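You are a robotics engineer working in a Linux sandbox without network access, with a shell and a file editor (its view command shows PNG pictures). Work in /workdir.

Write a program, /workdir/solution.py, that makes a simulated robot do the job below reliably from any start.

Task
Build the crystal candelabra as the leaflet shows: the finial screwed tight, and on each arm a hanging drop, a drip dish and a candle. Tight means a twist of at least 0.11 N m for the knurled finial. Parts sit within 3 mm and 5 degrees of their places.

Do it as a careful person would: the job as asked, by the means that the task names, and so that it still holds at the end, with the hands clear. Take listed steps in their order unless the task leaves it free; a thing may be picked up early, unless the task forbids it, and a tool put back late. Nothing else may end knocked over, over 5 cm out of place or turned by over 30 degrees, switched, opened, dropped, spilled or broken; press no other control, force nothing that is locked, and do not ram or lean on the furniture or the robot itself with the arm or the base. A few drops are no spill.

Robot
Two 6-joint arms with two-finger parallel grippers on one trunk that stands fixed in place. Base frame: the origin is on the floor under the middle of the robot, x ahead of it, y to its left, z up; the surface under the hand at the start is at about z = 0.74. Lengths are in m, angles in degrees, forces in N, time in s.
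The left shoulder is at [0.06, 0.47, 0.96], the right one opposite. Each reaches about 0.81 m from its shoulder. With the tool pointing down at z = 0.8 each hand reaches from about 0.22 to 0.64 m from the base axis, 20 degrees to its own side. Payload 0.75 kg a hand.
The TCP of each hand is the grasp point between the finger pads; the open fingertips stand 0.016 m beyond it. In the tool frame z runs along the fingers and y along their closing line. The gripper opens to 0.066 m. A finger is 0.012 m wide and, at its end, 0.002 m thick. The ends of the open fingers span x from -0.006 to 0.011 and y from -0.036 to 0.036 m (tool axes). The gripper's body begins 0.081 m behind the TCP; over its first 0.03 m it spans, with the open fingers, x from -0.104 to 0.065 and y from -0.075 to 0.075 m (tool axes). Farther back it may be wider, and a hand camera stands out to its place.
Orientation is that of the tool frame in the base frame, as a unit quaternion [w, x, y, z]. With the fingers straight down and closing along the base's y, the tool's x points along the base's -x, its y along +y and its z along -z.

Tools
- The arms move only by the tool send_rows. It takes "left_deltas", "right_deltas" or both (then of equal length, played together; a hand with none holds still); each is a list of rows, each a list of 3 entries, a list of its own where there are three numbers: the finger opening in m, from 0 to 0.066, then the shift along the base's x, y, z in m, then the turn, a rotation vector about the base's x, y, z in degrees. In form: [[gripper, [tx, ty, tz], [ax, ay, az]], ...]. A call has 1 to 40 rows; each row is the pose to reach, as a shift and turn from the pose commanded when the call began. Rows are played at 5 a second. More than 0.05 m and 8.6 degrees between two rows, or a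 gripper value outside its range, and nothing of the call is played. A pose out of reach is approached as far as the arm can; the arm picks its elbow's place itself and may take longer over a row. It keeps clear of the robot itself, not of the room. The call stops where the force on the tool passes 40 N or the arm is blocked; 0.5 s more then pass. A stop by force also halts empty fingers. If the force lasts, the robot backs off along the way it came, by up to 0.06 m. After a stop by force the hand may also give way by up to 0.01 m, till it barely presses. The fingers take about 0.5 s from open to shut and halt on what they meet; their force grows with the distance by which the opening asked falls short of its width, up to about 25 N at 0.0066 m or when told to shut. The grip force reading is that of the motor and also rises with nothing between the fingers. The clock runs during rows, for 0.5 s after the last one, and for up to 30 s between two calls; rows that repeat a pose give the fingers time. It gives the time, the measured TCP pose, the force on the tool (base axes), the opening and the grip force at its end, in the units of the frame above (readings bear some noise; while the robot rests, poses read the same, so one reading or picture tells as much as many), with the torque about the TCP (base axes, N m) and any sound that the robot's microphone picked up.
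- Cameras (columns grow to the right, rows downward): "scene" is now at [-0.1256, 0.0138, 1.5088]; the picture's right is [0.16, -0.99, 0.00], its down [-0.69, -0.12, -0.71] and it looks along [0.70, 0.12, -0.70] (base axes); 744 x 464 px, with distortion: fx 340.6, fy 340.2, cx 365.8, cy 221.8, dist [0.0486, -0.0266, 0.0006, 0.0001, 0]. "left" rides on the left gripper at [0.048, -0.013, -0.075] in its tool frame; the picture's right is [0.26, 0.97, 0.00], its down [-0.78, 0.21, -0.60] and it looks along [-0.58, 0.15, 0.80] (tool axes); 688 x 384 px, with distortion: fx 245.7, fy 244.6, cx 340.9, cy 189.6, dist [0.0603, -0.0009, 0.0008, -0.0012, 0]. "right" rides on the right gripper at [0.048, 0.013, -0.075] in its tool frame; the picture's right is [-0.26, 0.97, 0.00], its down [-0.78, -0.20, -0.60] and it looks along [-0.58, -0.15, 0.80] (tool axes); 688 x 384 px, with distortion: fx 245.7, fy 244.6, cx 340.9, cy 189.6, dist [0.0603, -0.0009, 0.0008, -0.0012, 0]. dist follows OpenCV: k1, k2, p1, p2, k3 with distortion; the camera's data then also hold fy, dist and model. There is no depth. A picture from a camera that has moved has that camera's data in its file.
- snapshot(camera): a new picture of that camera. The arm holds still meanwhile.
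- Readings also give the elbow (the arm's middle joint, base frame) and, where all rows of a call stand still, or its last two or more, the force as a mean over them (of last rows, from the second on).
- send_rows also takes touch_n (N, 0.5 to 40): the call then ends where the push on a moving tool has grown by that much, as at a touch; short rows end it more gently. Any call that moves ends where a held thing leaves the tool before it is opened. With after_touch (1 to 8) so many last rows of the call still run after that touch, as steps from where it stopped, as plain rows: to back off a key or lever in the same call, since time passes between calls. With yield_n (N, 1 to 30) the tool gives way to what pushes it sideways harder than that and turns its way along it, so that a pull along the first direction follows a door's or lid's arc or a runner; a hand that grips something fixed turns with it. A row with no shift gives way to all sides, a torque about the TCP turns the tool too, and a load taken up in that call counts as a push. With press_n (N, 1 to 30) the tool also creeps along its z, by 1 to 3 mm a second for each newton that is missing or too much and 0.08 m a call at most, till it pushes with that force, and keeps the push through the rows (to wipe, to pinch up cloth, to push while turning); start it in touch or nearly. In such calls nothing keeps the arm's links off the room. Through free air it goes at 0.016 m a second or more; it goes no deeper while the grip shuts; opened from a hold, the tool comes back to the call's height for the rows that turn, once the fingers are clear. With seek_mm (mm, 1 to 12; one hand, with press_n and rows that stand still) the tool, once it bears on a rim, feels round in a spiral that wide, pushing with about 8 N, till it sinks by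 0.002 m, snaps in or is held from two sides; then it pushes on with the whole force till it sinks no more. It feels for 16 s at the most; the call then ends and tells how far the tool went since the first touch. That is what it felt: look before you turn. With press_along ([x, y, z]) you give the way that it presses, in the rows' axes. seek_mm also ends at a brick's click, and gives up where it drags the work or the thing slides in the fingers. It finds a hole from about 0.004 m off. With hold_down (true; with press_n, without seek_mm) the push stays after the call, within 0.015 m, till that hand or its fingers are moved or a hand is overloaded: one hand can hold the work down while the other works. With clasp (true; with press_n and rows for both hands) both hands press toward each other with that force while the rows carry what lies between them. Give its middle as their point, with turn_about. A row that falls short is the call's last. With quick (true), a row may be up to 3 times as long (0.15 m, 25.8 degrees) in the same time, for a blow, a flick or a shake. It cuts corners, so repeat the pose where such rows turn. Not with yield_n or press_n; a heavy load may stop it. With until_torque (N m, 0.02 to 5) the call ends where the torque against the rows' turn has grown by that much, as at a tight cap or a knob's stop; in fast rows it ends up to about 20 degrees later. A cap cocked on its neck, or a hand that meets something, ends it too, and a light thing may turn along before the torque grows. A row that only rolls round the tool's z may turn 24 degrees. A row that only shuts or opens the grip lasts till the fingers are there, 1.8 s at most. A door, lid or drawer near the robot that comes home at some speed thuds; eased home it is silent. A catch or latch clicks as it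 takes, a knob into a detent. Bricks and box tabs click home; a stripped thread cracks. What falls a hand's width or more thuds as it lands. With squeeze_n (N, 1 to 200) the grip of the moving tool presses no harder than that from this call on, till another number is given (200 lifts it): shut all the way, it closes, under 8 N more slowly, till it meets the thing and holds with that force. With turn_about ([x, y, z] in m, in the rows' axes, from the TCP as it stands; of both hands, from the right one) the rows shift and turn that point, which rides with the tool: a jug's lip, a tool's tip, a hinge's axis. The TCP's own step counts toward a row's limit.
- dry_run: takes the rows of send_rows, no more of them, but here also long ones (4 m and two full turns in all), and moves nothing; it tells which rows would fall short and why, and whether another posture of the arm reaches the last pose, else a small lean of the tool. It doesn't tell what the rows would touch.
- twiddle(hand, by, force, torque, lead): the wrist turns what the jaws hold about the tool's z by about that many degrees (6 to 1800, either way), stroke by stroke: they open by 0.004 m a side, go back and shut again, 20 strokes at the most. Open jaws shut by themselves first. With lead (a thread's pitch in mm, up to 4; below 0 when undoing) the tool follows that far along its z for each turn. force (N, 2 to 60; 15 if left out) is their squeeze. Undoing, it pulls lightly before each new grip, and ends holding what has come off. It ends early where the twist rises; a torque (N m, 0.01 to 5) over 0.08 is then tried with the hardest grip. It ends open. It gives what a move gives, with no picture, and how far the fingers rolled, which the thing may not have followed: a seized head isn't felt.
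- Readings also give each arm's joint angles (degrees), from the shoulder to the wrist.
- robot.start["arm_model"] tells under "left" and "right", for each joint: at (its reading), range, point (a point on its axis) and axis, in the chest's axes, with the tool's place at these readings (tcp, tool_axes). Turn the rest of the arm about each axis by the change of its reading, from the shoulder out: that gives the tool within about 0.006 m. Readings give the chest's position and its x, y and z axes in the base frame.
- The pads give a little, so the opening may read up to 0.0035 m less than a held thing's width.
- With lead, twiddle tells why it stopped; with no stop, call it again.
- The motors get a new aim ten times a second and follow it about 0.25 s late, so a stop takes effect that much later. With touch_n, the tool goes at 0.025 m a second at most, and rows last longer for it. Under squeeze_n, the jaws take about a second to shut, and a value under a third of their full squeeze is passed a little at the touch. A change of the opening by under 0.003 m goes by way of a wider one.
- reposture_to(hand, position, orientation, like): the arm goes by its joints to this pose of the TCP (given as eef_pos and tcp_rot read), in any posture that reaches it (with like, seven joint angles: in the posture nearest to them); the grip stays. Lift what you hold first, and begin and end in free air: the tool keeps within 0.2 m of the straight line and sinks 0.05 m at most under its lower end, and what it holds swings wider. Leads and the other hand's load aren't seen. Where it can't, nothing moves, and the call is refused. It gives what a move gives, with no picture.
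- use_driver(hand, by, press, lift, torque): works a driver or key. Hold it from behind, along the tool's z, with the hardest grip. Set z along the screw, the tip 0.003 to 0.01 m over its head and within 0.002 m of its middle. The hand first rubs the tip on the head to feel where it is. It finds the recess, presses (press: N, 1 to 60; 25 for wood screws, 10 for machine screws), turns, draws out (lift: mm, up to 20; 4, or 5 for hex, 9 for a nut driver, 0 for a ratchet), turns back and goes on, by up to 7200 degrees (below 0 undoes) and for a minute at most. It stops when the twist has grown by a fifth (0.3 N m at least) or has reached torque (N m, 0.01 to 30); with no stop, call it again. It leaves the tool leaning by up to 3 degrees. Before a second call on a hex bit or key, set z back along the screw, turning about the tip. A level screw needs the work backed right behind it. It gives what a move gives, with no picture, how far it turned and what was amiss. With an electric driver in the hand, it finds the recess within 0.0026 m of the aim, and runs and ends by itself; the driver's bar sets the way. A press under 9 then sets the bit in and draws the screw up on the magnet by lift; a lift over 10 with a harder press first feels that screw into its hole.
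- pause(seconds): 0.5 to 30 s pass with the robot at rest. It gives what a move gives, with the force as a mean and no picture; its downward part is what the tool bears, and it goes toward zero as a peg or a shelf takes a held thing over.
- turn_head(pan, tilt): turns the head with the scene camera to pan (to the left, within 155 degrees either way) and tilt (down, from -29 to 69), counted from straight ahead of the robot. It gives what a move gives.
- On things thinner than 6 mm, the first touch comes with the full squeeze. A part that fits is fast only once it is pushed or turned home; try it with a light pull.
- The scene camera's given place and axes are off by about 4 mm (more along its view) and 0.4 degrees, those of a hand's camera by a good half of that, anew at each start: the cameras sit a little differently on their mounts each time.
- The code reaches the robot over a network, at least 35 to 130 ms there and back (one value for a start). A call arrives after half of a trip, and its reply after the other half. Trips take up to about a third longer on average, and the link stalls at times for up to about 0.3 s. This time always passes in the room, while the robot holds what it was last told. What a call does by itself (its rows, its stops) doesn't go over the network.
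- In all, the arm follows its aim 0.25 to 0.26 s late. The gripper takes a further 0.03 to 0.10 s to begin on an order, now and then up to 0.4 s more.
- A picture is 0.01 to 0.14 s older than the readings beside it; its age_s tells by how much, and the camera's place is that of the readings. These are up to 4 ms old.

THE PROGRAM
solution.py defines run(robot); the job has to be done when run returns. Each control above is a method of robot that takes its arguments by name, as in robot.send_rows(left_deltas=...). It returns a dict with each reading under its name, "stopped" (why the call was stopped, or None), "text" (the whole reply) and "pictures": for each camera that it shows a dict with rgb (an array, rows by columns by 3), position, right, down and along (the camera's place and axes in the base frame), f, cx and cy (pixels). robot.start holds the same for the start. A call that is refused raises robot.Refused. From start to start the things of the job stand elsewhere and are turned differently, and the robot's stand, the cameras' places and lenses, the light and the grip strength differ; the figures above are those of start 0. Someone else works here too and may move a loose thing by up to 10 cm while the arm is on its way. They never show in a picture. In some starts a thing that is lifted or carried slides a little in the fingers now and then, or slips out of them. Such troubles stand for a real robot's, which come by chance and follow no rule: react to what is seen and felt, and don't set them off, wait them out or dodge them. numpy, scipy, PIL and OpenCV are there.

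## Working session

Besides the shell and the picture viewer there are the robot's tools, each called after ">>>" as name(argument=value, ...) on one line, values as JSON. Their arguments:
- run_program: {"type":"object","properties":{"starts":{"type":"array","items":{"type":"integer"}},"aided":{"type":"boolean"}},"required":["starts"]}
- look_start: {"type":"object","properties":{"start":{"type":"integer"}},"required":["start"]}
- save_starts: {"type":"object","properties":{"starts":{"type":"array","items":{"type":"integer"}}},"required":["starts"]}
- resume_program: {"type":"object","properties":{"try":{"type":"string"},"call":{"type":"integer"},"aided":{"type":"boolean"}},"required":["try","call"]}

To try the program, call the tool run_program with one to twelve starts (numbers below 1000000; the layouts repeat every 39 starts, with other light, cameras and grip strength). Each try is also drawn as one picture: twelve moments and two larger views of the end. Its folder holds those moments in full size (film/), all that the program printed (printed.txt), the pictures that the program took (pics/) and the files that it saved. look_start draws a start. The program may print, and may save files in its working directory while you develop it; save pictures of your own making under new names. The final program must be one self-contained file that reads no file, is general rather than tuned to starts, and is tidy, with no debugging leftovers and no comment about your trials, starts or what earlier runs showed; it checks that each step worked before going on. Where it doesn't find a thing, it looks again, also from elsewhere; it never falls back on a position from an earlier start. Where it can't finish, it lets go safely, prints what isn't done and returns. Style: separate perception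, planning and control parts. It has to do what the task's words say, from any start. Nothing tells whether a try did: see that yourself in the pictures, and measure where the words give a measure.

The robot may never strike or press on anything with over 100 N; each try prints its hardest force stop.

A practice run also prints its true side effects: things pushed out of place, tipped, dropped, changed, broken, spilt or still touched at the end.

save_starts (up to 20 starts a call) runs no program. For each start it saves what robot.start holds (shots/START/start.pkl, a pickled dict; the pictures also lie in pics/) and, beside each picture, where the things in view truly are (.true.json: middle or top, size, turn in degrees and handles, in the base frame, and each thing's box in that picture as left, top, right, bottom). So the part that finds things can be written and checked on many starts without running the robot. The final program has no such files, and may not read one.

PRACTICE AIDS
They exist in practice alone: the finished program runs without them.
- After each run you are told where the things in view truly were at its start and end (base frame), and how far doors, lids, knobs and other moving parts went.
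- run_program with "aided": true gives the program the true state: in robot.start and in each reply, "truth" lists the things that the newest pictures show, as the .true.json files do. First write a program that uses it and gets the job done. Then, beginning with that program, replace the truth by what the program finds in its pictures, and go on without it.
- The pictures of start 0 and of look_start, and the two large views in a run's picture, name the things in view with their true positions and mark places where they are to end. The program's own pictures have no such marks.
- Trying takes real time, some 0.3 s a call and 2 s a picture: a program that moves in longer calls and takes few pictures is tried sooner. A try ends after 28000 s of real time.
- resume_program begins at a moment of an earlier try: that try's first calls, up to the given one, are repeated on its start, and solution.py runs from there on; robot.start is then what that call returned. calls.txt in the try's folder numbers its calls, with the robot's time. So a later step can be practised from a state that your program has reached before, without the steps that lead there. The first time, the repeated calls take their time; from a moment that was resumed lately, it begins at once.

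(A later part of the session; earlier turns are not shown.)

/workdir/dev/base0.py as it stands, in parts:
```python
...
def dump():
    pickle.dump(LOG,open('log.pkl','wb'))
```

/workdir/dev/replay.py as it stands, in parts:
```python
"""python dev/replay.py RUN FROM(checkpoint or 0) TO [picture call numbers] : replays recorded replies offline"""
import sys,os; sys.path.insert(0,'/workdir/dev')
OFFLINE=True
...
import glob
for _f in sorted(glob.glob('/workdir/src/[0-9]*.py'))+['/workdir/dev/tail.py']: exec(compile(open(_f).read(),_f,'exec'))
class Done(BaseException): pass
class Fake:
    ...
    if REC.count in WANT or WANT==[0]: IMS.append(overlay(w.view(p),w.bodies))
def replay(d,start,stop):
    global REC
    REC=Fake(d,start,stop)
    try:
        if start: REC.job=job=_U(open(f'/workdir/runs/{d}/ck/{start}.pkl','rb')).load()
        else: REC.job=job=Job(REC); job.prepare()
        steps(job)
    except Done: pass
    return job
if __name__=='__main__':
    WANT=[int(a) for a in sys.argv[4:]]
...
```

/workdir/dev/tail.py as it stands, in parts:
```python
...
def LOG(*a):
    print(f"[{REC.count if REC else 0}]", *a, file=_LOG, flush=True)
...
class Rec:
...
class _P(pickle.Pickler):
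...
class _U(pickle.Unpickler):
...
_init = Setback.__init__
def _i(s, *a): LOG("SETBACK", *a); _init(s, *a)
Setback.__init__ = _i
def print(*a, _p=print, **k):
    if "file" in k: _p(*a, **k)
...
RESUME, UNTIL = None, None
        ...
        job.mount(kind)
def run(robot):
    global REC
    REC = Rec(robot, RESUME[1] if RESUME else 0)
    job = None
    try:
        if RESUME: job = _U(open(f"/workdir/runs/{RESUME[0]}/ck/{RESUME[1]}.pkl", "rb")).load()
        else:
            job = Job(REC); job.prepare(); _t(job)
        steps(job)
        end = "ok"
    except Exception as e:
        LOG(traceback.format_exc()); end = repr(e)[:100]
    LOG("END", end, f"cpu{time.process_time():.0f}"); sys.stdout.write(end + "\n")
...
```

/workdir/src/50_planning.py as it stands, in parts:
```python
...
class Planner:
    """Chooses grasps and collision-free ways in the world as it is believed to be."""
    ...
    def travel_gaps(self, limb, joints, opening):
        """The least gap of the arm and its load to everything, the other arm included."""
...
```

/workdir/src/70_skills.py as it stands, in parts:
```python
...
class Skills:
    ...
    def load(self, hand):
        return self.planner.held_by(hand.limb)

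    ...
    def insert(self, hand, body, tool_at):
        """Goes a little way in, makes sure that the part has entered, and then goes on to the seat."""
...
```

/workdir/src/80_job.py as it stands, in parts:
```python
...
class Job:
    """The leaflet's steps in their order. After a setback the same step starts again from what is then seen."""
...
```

>>> run_program(starts=[2,13,19,34], aided=true)

```text
start 2: the program ran to its end; ended at 94 s after 35 calls; force stops 0; side effects: candelabra arm2 is still touched; picture: runs/019_start2/film.png
truly, at the start (base frame, m): candelabra stand middle [0.366, 0.2, 0.857], turned -113.0 degrees; scroll arm middle [0.293, 0.43, 0.804], turned -85.0 degrees; crystal drop middle [0.282, -0.012, 0.794], turned -88.0 degrees; pink drip dish middle [0.536, 0.242, 0.747], turned -108.0 degrees; cream candle middle [0.492, -0.002, 0.815], turned -88.0 degrees; scroll arm middle [0.393, 0.439, 0.804], turned -85.0 degrees; crystal drop middle [0.287, -0.091, 0.794], turned -88.0 degrees; pink drip dish middle [0.451, -0.265, 0.747], turned 177.0 degrees; cream candle middle [0.496, -0.082, 0.815], turned -88.0 degrees; scroll arm middle [0.492, 0.449, 0.804], turned -85.0 degrees; crystal drop middle [0.29, -0.171, 0.794], turned -88.0 degrees; pink drip dish middle [0.574, -0.147, 0.755], turned -23.0 degrees; cream candle middle [0.499, -0.162, 0.815], turned -88.0 degrees; pink glass column middle [0.472, 0.668, 0.792], turned -175.0 degrees; knurled finial middle [0.347, 0.713, 0.765], turned 72.0 degrees; candle board middle [0.396, -0.086, 0.764], turned -88.0 degrees
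truly, at the end (base frame, m): candelabra stand middle [0.366, 0.2, 0.857], turned -113.0 degrees; scroll arm middle [0.293, 0.43, 0.804], turned -85.0 degrees; crystal drop middle [0.282, -0.012, 0.794], turned -88.0 degrees; pink drip dish middle [0.536, 0.242, 0.747], turned -108.0 degrees; cream candle middle [0.492, -0.002, 0.815], turned -88.0 degrees; scroll arm middle [0.393, 0.439, 0.804], turned -85.0 degrees; crystal drop middle [0.287, -0.091, 0.794], turned -88.0 degrees; pink drip dish middle [0.451, -0.265, 0.747], turned 177.0 degrees; cream candle middle [0.496, -0.082, 0.815], turned -88.0 degrees; scroll arm middle [0.493, 0.449, 0.852], turned -85.0 degrees; crystal drop middle [0.29, -0.171, 0.794], turned -88.0 degrees; pink drip dish middle [0.574, -0.147, 0.755], turned -23.0 degrees; cream candle middle [0.499, -0.162, 0.815], turned -88.0 degrees; pink glass column middle [0.472, 0.668, 0.792], turned -175.0 degrees; knurled finial middle [0.347, 0.713, 0.765], turned 72.0 degrees; arm board middle [0.389, 0.476, 0.764], turned -85.0 degrees

start 13: the program ran to its end; ended at 187 s after 73 calls; force stops 0; side effects: candelabra arm2 is still touched; picture: runs/019_start13/film.png
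truly, at the start (base frame, m): candelabra stand middle [0.395, 0.046, 0.857], turned 119.0 degrees; scroll arm middle [0.338, 0.321, 0.804], turned -92.0 degrees; crystal drop middle [0.325, -0.225, 0.794], turned -90.0 degrees; pink drip dish middle [0.536, -0.147, 0.747], turned 11.0 degrees; cream candle middle [0.535, -0.225, 0.815], turned -90.0 degrees; scroll arm middle [0.438, 0.318, 0.804], turned -92.0 degrees; crystal drop middle [0.326, -0.305, 0.794], turned -90.0 degrees; pink drip dish middle [0.323, -0.118, 0.747], turned 45.0 degrees; cream candle middle [0.535, -0.305, 0.815], turned -90.0 degrees; scroll arm middle [0.538, 0.315, 0.804], turned -92.0 degrees; crystal drop middle [0.326, -0.385, 0.794], turned -90.0 degrees; pink drip dish middle [0.381, -0.478, 0.747], turned -170.0 degrees; cream candle middle [0.535, -0.385, 0.815], turned -90.0 degrees; pink glass column middle [0.444, 0.434, 0.806], turned -78.0 degrees; knurled finial middle [0.373, 0.514, 0.765], turned 29.0 degrees; candle board middle [0.435, -0.305, 0.764], turned -90.0 degrees
truly, at the end (base frame, m): candelabra stand middle [0.382, 0.1, 0.857], turned 110.0 degrees; scroll arm middle [0.338, 0.321, 0.804], turned -91.0 degrees; crystal drop middle [0.325, -0.225, 0.794], turned -90.0 degrees; pink drip dish middle [0.536, -0.147, 0.747], turned 11.0 degrees; cream candle middle [0.535, -0.225, 0.815], turned -90.0 degrees; scroll arm middle [0.438, 0.319, 0.804], turned -91.0 degrees; crystal drop middle [0.326, -0.305, 0.794], turned -90.0 degrees; pink drip dish middle [0.323, -0.118, 0.747], turned 45.0 degrees; cream candle middle [0.535, -0.305, 0.815], turned -90.0 degrees; scroll arm middle [0.536, 0.316, 0.85], turned -92.0 degrees; crystal drop middle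 [0.326, -0.385, 0.794], turned -90.0 degrees; pink drip dish middle [0.381, -0.478, 0.747], turned -170.0 degrees; cream candle middle [0.535, -0.385, 0.815], turned -90.0 degrees; pink glass column middle [0.443, 0.435, 0.806], turned -77.0 degrees; knurled finial middle [0.373, 0.514, 0.765], turned 29.0 degrees; arm board middle [0.439, 0.356, 0.764], turned -91.0 degrees

start 19: the program ran to its end; ended at 94 s after 35 calls; force stops 0; side effects: candelabra arm1 is still touched; picture: runs/019_start19/film.png
truly, at the start (base frame, m): candelabra stand middle [0.356, -0.03, 0.857], turned 17.0 degrees; scroll arm middle [0.289, 0.318, 0.804], turned -85.0 degrees; crystal drop middle [0.275, -0.214, 0.794], turned -90.0 degrees; pink drip dish middle [0.527, -0.098, 0.747], turned -81.0 degrees; cream candle middle [0.485, -0.212, 0.815], turned -90.0 degrees; scroll arm middle [0.389, 0.326, 0.804], turned -85.0 degrees; crystal drop middle [0.276, -0.294, 0.794], turned -90.0 degrees; pink drip dish middle [0.298, -0.461, 0.747], turned 5.0 degrees; cream candle middle [0.486, -0.292, 0.815], turned -90.0 degrees; scroll arm middle [0.489, 0.334, 0.804], turned -85.0 degrees; crystal drop middle [0.277, -0.374, 0.794], turned -90.0 degrees; pink drip dish middle [0.578, -0.337, 0.747], turned -17.0 degrees; cream candle middle [0.486, -0.372, 0.815], turned -90.0 degrees; pink glass column middle [0.429, 0.508, 0.792], turned 100.0 degrees; knurled finial middle [0.251, 0.455, 0.779], turned -94.0 degrees; candle board middle [0.386, -0.293, 0.764], turned -90.0 degrees
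truly, at the end (base frame, m): candelabra stand middle [0.356, -0.03, 0.857], turned 17.0 degrees; scroll arm middle [0.288, 0.318, 0.804], turned -85.0 degrees; crystal drop middle [0.275, -0.214, 0.794], turned -90.0 degrees; pink drip dish middle [0.527, -0.098, 0.747], turned -81.0 degrees; cream candle middle [0.485, -0.212, 0.815], turned -90.0 degrees; scroll arm middle [0.386, 0.324, 0.837], turned -85.0 degrees; crystal drop middle [0.276, -0.294, 0.794], turned -90.0 degrees; pink drip dish middle [0.298, -0.461, 0.747], turned 5.0 degrees; cream candle middle [0.486, -0.292, 0.815], turned -90.0 degrees; scroll arm middle [0.487, 0.337, 0.804], turned -85.0 degrees; crystal drop middle [0.277, -0.374, 0.794], turned -90.0 degrees; pink drip dish middle [0.578, -0.337, 0.747], turned -17.0 degrees; cream candle middle [0.486, -0.372, 0.815], turned -90.0 degrees; pink glass column middle [0.429, 0.508, 0.792], turned 100.0 degrees; knurled finial middle [0.248, 0.455, 0.779], turned -93.0 degrees; arm board middle [0.384, 0.364, 0.764], turned -85.0 degrees

start 34: the program ran to its end; ended at 158 s after 48 calls; force stops 0; side effects: candelabra arm1 is still touched; picture: runs/019_start34/film.png
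truly, at the start (base frame, m): candelabra stand middle [0.385, 0.062, 0.857], turned -113.0 degrees; scroll arm middle [0.346, 0.286, 0.804], turned -89.0 degrees; crystal drop middle [0.324, -0.226, 0.794], turned -90.0 degrees; pink drip dish middle [0.368, -0.466, 0.747], turned 72.0 degrees; cream candle middle [0.535, -0.225, 0.815], turned -90.0 degrees; scroll arm middle [0.446, 0.288, 0.804], turned -89.0 degrees; crystal drop middle [0.326, -0.306, 0.794], turned -90.0 degrees; pink drip dish middle [0.549, -0.135, 0.747], turned -22.0 degrees; cream candle middle [0.535, -0.305, 0.815], turned -90.0 degrees; scroll arm middle [0.546, 0.289, 0.804], turned -89.0 degrees; crystal drop middle [0.326, -0.386, 0.794], turned -90.0 degrees; pink drip dish middle [0.619, -0.426, 0.752], turned 24.0 degrees; cream candle middle [0.535, -0.385, 0.815], turned -90.0 degrees; pink glass column middle [0.463, 0.5, 0.756], turned -178.0 degrees; knurled finial middle [0.495, 0.349, 0.779], turned 173.0 degrees; candle board middle [0.435, -0.305, 0.764], turned -90.0 degrees
truly, at the end (base frame, m): candelabra stand middle [0.385, 0.062, 0.857], turned -113.0 degrees; scroll arm middle [0.344, 0.286, 0.804], turned -88.0 degrees; crystal drop middle [0.324, -0.226, 0.794], turned -90.0 degrees; pink drip dish middle [0.368, -0.466, 0.747], turned 72.0 degrees; cream candle middle [0.535, -0.225, 0.815], turned -90.0 degrees; scroll arm middle [0.448, 0.288, 0.853], turned -87.0 degrees; crystal drop middle [0.326, -0.306, 0.794], turned -90.0 degrees; pink drip dish middle [0.549, -0.135, 0.747], turned -22.0 degrees; cream candle middle [0.535, -0.305, 0.815], turned -90.0 degrees; scroll arm middle [0.544, 0.291, 0.804], turned -89.0 degrees; crystal drop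 middle [0.326, -0.386, 0.794], turned -90.0 degrees; pink drip dish middle [0.619, -0.426, 0.752], turned 24.0 degrees; cream candle middle [0.535, -0.385, 0.815], turned -90.0 degrees; pink glass column middle [0.463, 0.5, 0.756], turned -178.0 degrees; knurled finial middle [0.493, 0.35, 0.779], turned 174.0 degrees; arm board middle [0.443, 0.326, 0.764], turned -89.0 degrees
```

```bash
cd /workdir; for s in 2 13 19 34; do echo == $s; grep -v "look left AB\|look right\|found" runs/019_start$s/log.txt | tail -42 | cut -c1-170; done
```

```text
== 2
[6]   look scene stan10:90(2.2,0) CB8:95(2.7,0) AB9:74(6.2,0)
[6] > hunt  cpu2
[13]   look left stan10:91(1.5,0) AB9:92(1.3,0)
[25] stand at [367.8, 199.3] goal None
[25] === GRASP block
[25] > take ['arm11', 'arm12', 'arm13']  cpu13
[28] > close_in left arm13 <left c5.6 w12 lean45 tool41 at[0.489, 0.517, 0.809]> cpu14
[29]   look left stan10:100 AB9:99 arm12:87(1.9,1) arm11:91(1.0,0) arm13:77(1.2,0)
[30]   slide err [-0.6, -1.3, -1.8] 0.5deg F [-4.8, -1.2, -0.3]
[32]   slide err [-0.0, -0.2, 0.1] 0.2deg F [-4.9, -2.7, -0.2]
[33]   grip 0.0 -> 12.4 33.4
[34]   slide err [0.3, 0.1, -1.9] 0.5deg F [1.1, 1.6, -3.2]
[35]   look left stan10:74 AB9:100 arm12:82 arm11:87 arm13:70(1.7,0)
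[35] <left c2.5 w14 lean45 tool45 at[0.35, 0.185, 0.879]> closing [ 0.  1. -0.]
[35] SETBACK no arm finds a free way there
== 13
[27] > close_in left stan10 <left c0.9 w27 lean60 tool60 at[0.392, 0.049, 0.8]> cpu23
[29]   slide err [0.5, 0.5, 1.4] 0.6deg F [-0.4, 2.4, 0.2]
[31]   slide err [-3.0, -0.7, -0.1] 0.4deg F [-4.2, 9.7, 0.9]
[32]   slide err [-2.0, -0.2, -1.1] 0.4deg F [-0.3, 2.0, -1.5]
[33]   slide err [-2.0, -1.0, -0.7] 0.4deg F [-4.7, 4.5, 0.3]
[34]   slide err [-2.0, -1.0, -0.6] 0.4deg F [-3.5, 4.3, 1.1]
[35]   slide err [-2.1, -1.0, -0.7] 0.3deg F [-4.7, 10.9, 0.3]
[36]   grip 0.0 -> 27.7 22.9
[37]   haul [-8.7, 28.7, -0.0] lag [7.6, 10.7, 12.4] at [376.7, 61.9, 800.4] F [4.7, -26.2, -3.0] open 23.9
[38]   haul [-7.3, 29.1, -0.0] lag [7.6, 10.7, 11.8] at [369.7, 90.9, 800.4] F [4.2, -25.4, -2.1] open 22.3
[41]   grip 45.0 -> 44.9 0.0
[42]   slide err [-0.2, -0.4, -3.6] 0.3deg F [1.4, -6.8, -3.7]
[44]   look scene stan10:91(5.3,4) CB8:95(2.0,0) AB9:79(1.4,0) arm11:90(1.2,0) drop14:82 drop15:83(1.3,1) dish22:86(1.8,1) arm12:90 drop16:89(1.3,1) cand17:94 arm13:84 ca
[44]   look scene stan10:91(1.5,1) CB8:95(1.7,0) AB9:80(1.1,0) arm11:90 drop14:82 drop15:83 dish22:90(1.5,1) arm12:89 drop16:89 cand17:94 arm13:86 cand18:94 colu20:89(1.5
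[44] checkpoint
[44] > slide_stand stan10  cpu24
[46] > close_in right stan10 <right c1.1 w27 lean70 tool70 at[0.384, 0.091, 0.8]> cpu25
[48]   slide err [-0.3, -0.5, -2.8] 0.2deg F [1.9, 2.7, -2.0]
[50]   slide err [-1.7, 1.2, 1.5] 0.2deg F [-2.9, -2.7, 0.7]
[51]   slide err [0.2, -0.0, -0.8] 0.3deg F [0.9, 0.1, -1.3]
[52]   grip 0.0 -> 27.5 23.0
[53]   haul [-6.2, 12.0, -0.0] lag [-2.6, 13.6, 19.5] at [384.7, 94.4, 798.8] F [-10.5, -25.2, 6.9] open 27.8
[54]   haul [-7.5, 8.5, -0.0] lag [-10.6, 17.1, 19.4] at [385.2, 99.3, 798.8] F [-8.2, -26.7, 7.8] open 27.8
[55]   haul [-8.1, 3.6, -0.0] lag [-18.0, 17.2, 19.3] at [384.7, 102.7, 798.8] F [4.7, -13.3, 2.4] open 27.5
[56]   haul [-7.7, 0.2, -0.0] lag [-25.1, 16.9, 19.5] at [384.6, 102.9, 798.6] F [16.2, 0.5, -0.4] open 27.5
[57]   haul [-7.7, -0.0, -0.0] lag [-31.4, 17.0, 19.3] at [383.6, 102.7, 798.7] F [22.8, 12.4, -2.3] open 27.5
[58]   haul [-6.8, 0.2, -0.0] lag [-34.3, 17.9, 19.2] at [380.0, 102.0, 798.8] F [23.6, 11.0, -2.8] open 27.5
[61]   grip 45.0 -> 45.5 0.0
[62]   slide err [1.2, -0.7, -3.0] 0.2deg F [1.5, 1.0, -2.4]
[65]   look scene stan10:91(3.0,6) CB8:96(2.1,0) AB9:79(1.1,0) arm11:90 drop14:88 drop15:83 dish22:88(1.6,0) arm12:91 drop16:95 cand17:94 arm13:87(1.1,0) cand18:94 colu20
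[65]   look scene stan10:90(2.0,0) CB8:96(2.1,0) AB9:79 arm11:89 drop14:82 drop15:83 dish22:88(1.7,0) arm12:93 drop16:89 cand17:94 arm13:86 cand18:94 colu20:87(1.2,0) can
[65] === GRASP block
[65] > take ['arm11', 'arm12', 'arm13']  cpu26
[66] > close_in left arm13 <left c7.4 w12 lean45 tool42 at[0.541, 0.387, 0.808]> cpu27
[67]   look left stan10:100(1.3,0) AB9:94 colu20:94(1.3,1) arm12:84 arm11:80 arm13:70(1.3,1)
[68]   slide err [1.4, -0.4, 0.3] 0.4deg F [2.5, 0.6, -1.9]
[70]   slide err [0.2, -0.3, -0.9] 0.1deg F [9.7, 0.7, -0.5]
[71]   grip 0.0 -> 12.3 22.9
[72]   slide err [-2.8, 0.1, -4.1] 0.5deg F [-3.3, -0.7, -3.6]
[73]   look left stan10:71(1.1,0) AB9:99 arm12:85 arm11:82 arm13:67(1.7,2)
[73] <left cinf w14 lean45 tool45 at[0.398, 0.088, 0.878]> closing [ 0.  1. -0.]
[73] SETBACK no arm finds a free way there
== 19
[6]   look scene stan10:91(6.6,1) CB8:90(10.4,0) AB9:88(7.5,0)
[6] > hunt  cpu2
[25] stand at [356.9, -28.9] goal None
[25] === GRASP block
[25] > take ['arm11', 'arm12', 'arm13']  cpu14
[27] > close_in left arm12 <left c5.7 w12 lean45 tool42 at[0.384, 0.396, 0.809]> cpu15
[29]   slide err [-1.4, -0.3, 0.7] 0.6deg F [-7.6, -3.5, -0.9]
[31]   slide err [1.7, 0.9, 1.1] 0.2deg F [3.7, 0.9, -1.0]
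[32]   slide err [-0.8, -0.1, -0.0] 0.3deg F [-4.7, -0.9, 0.1]
[33]   grip 0.0 -> 12.3 33.0
[34]   slide err [-2.3, 0.0, -2.3] 0.6deg F [-1.9, -0.1, -4.3]
[35] <left c0.7 w14 lean52 tool52 at[0.377, -0.033, 0.886]> closing [ 0.  1. -0.]
[35] SETBACK no arm finds a free way there
== 34
[6]   look scene stan10:94(2.9,1) CB8:93(7.6,0) AB9:88(4.6,0)
[6] > hunt  cpu2
[8]   look left stan10:100(17.3,2) AB9:68(14.3,2)
[10]   look left !AB9:67/c100/s33/n117
[12]   look left stan10:87(20.7,3) AB9:47(1.8,0)
[15]   look left !stan10:40/c52/s9/n244 AB9:59(2.0,0)
[29]   look left !stan10:86/c75/s32/n58 !AB9:4/c100/s0/n90 arm11:90(14.9,1)
[33]   look left stan10:90(5.6,1) AB9:52(7.1,0) arm12:85(3.9,0) arm11:88(3.4,1)
[38]   look left stan10:83(1.1,0) AB9:70(1.9,0) arm12:88(1.5,0) arm11:79 colu22:84
[39] stand at [382.9, 64.2] goal None
[39] === GRASP block
[39] > take ['arm11', 'arm12', 'arm23']  cpu36
[40] > close_in left arm23 <left c5.5 w12 lean60 tool56 at[0.446, 0.361, 0.809]> cpu36
[41]   look left stan10:90(3.4,0) AB9:86(4.4,1) fini24:56(2.1,2) arm11:86(1.2,0) arm12:85 arm23:73(3.4,0)
[42]   slide err [-0.9, -0.2, -1.0] 0.3deg F [-1.3, 0.4, -1.1]
[43]   look left !stan10:94/c38/s1/n78 AB9:89 fini24:51 arm11:87 arm12:90 arm23:52(4.2,4)
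[44]   slide err [-0.9, -0.8, -0.2] 0.2deg F [-1.1, 1.5, -1.8]
[45]   slide err [-0.2, 0.0, 0.2] 0.1deg F [-0.8, -0.6, -1.4]
[46]   grip 0.0 -> 12.3 32.7
[47]   slide err [-0.7, 0.1, -3.2] 0.6deg F [4.5, 0.9, -4.1]
[48]   look left stan10:77(2.0,0) AB9:80(1.2,0) arm11:76 arm12:88 arm23:76(3.6,1)
[48] <left c2.1 w14 lean61 tool61 at[0.4, 0.058, 0.878]> closing [ 0.  1. -0.]
[48] SETBACK no arm finds a free way there
```

```bash
cd /workdir && python - <<'EOF'
p='dev/tail.py'; s=open(p).read()
s=s.replace('''def _i(s, *a): LOG("SETBACK", *a); _init(s, *a)
''','''JOB = None
_job_init = Job.__init__
def _j(job, *a):
    global JOB
    _job_init(job, *a); JOB = job
Job.__init__ = _j
def _i(s, *a):
    LOG("SETBACK", *a); _init(s, *a)
    if "OFFLINE" not in globals() and JOB is not None:
        os.makedirs("ck", exist_ok=True); _P(open(f"ck/s{REC.count}.pkl", "wb")).dump(JOB)
''')
s=s.replace('''def run(robot):
    global REC
''','''def run(robot):
    global REC, JOB
''').replace('''if RESUME: job = _U(''','''if RESUME: job = JOB = _U(''')
open(p,'w').write(s)
p='dev/replay.py'; s=open(p).read()
s=s.replace('''def replay(d,start,stop):''','''def load(d,name):
    global REC
    REC=Fake(d,int(str(name).lstrip('s')),10**6)
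    REC.job=_U(open(f'/workdir/runs/{d}/ck/{name}.pkl','rb')).load(); return REC.job
def replay(d,start,stop,x=None):''').replace('''    try:
        if start: REC.job''','''    try:
        if x:
            exec(open(f'/workdir/dev/{x}.py').read().replace('REC = Rec(robot)','pass').replace('job = Job(REC);','job = REC.job = Job(REC);'),globals()); run(REC); return REC.job
        if start: REC.job''').replace('''    return job
if __name__''','''    return REC.job
if __name__''')
open(p,'w').write(s)
EOF
cat > /tmp/n.py <<'EOF'
import sys; sys.path.insert(0,'/workdir/dev')
import replay as R
from replay import *
calls=[]
f=Planner.route
def route(self,limb,goal,opening):
    out=f(self,limb,goal,opening)
    if out is None:
        print('FAIL gaps',self.travel_gaps(limb,np.array([limb.joints,goal]),opening)*1e3,limb.joints,goal,file=sys.stdout)
        pickle.dump(goal,open('/tmp/goal.pkl','wb')); R._P(open('/tmp/job.pkl','wb')).dump(R.REC.job)
    return out
Planner.route=route
job=replay('019_start2',0,35,'x5')
EOF
python /tmp/n.py | tail -5; python dev/replay.py 019_start34 0 29 0 | tail -22
```

```text
[34]   slide err [0.3, 0.1, -1.9] 0.5deg F [1.1, 1.6, -3.2]
[35]   look left stan10:74 AB9:100 arm12:82 arm11:87 arm13:70(1.7,0)
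[35] <left c2.5 w14 lean45 tool45 at[0.35, 0.185, 0.879]> closing [ 0.  1. -0.]
FAIL gaps [19.2  4.4] [ -22.4   31.9   93.7   38.6   74.6 -130. ] [  26.7   26.5   92.7   37.8   86.7 -131.5]
[35] SETBACK no arm finds a free way there
[6]   look scene stan10:94(2.9,1) CB8:93(7.6,0) AB9:88(4.6,0)
[6] > hunt  cpu3
[8]   look left stan10:100(17.3,2) AB9:68(14.3,2)
[10]   look left !AB9:67/c100/s33/n117
[12]   look left stan10:87(20.7,3) AB9:47(1.8,0)
[15]   look left !stan10:40/c52/s9/n244 AB9:59(2.0,0)
[18]   look right CB8:92(6.6,3)
[20]   look right CB8:85(4.9,1)
[22]   look right stan10:100(2.3,0) CB8:88(2.1,0)
[25]   look right CB8:81
[25]   found arm11 [0.346, 0.292, 0.803] tilt4 s0.60 c0.79 n624
[25]   found arm12 [0.546, 0.291, 0.804] tilt4 s0.68 c0.83 n670
[25]   found drop13 [0.321, -0.225, 0.794] tilt0 s0.71 c0.83 n65
[25]   found drop14 [0.323, -0.304, 0.794] tilt1 s0.88 c0.82 n163
[25]   found drop15 [0.323, -0.385, 0.794] tilt1 s0.90 c0.84 n114
[25]   found cand16 [0.532, -0.226, 0.815] tilt0 s0.83 c1.00 n172
[25]   found cand17 [0.532, -0.305, 0.814] tilt0 s0.88 c1.00 n170
[25]   found cand18 [0.532, -0.386, 0.815] tilt0 s0.88 c1.00 n267
[25]   found dish19 [0.616, -0.427, 0.752] tilt16 s0.89 c0.94 n606
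[25]   found dish20 [0.364, -0.466, 0.748] tilt1 s0.75 c0.85 n592
[25]   found dish21 [0.548, -0.134, 0.746] tilt1 s0.82 c0.74 n238
[29]   look left !stan10:86/c75/s32/n58 !AB9:4/c100/s0/n90 arm11:90(14.9,1)
```

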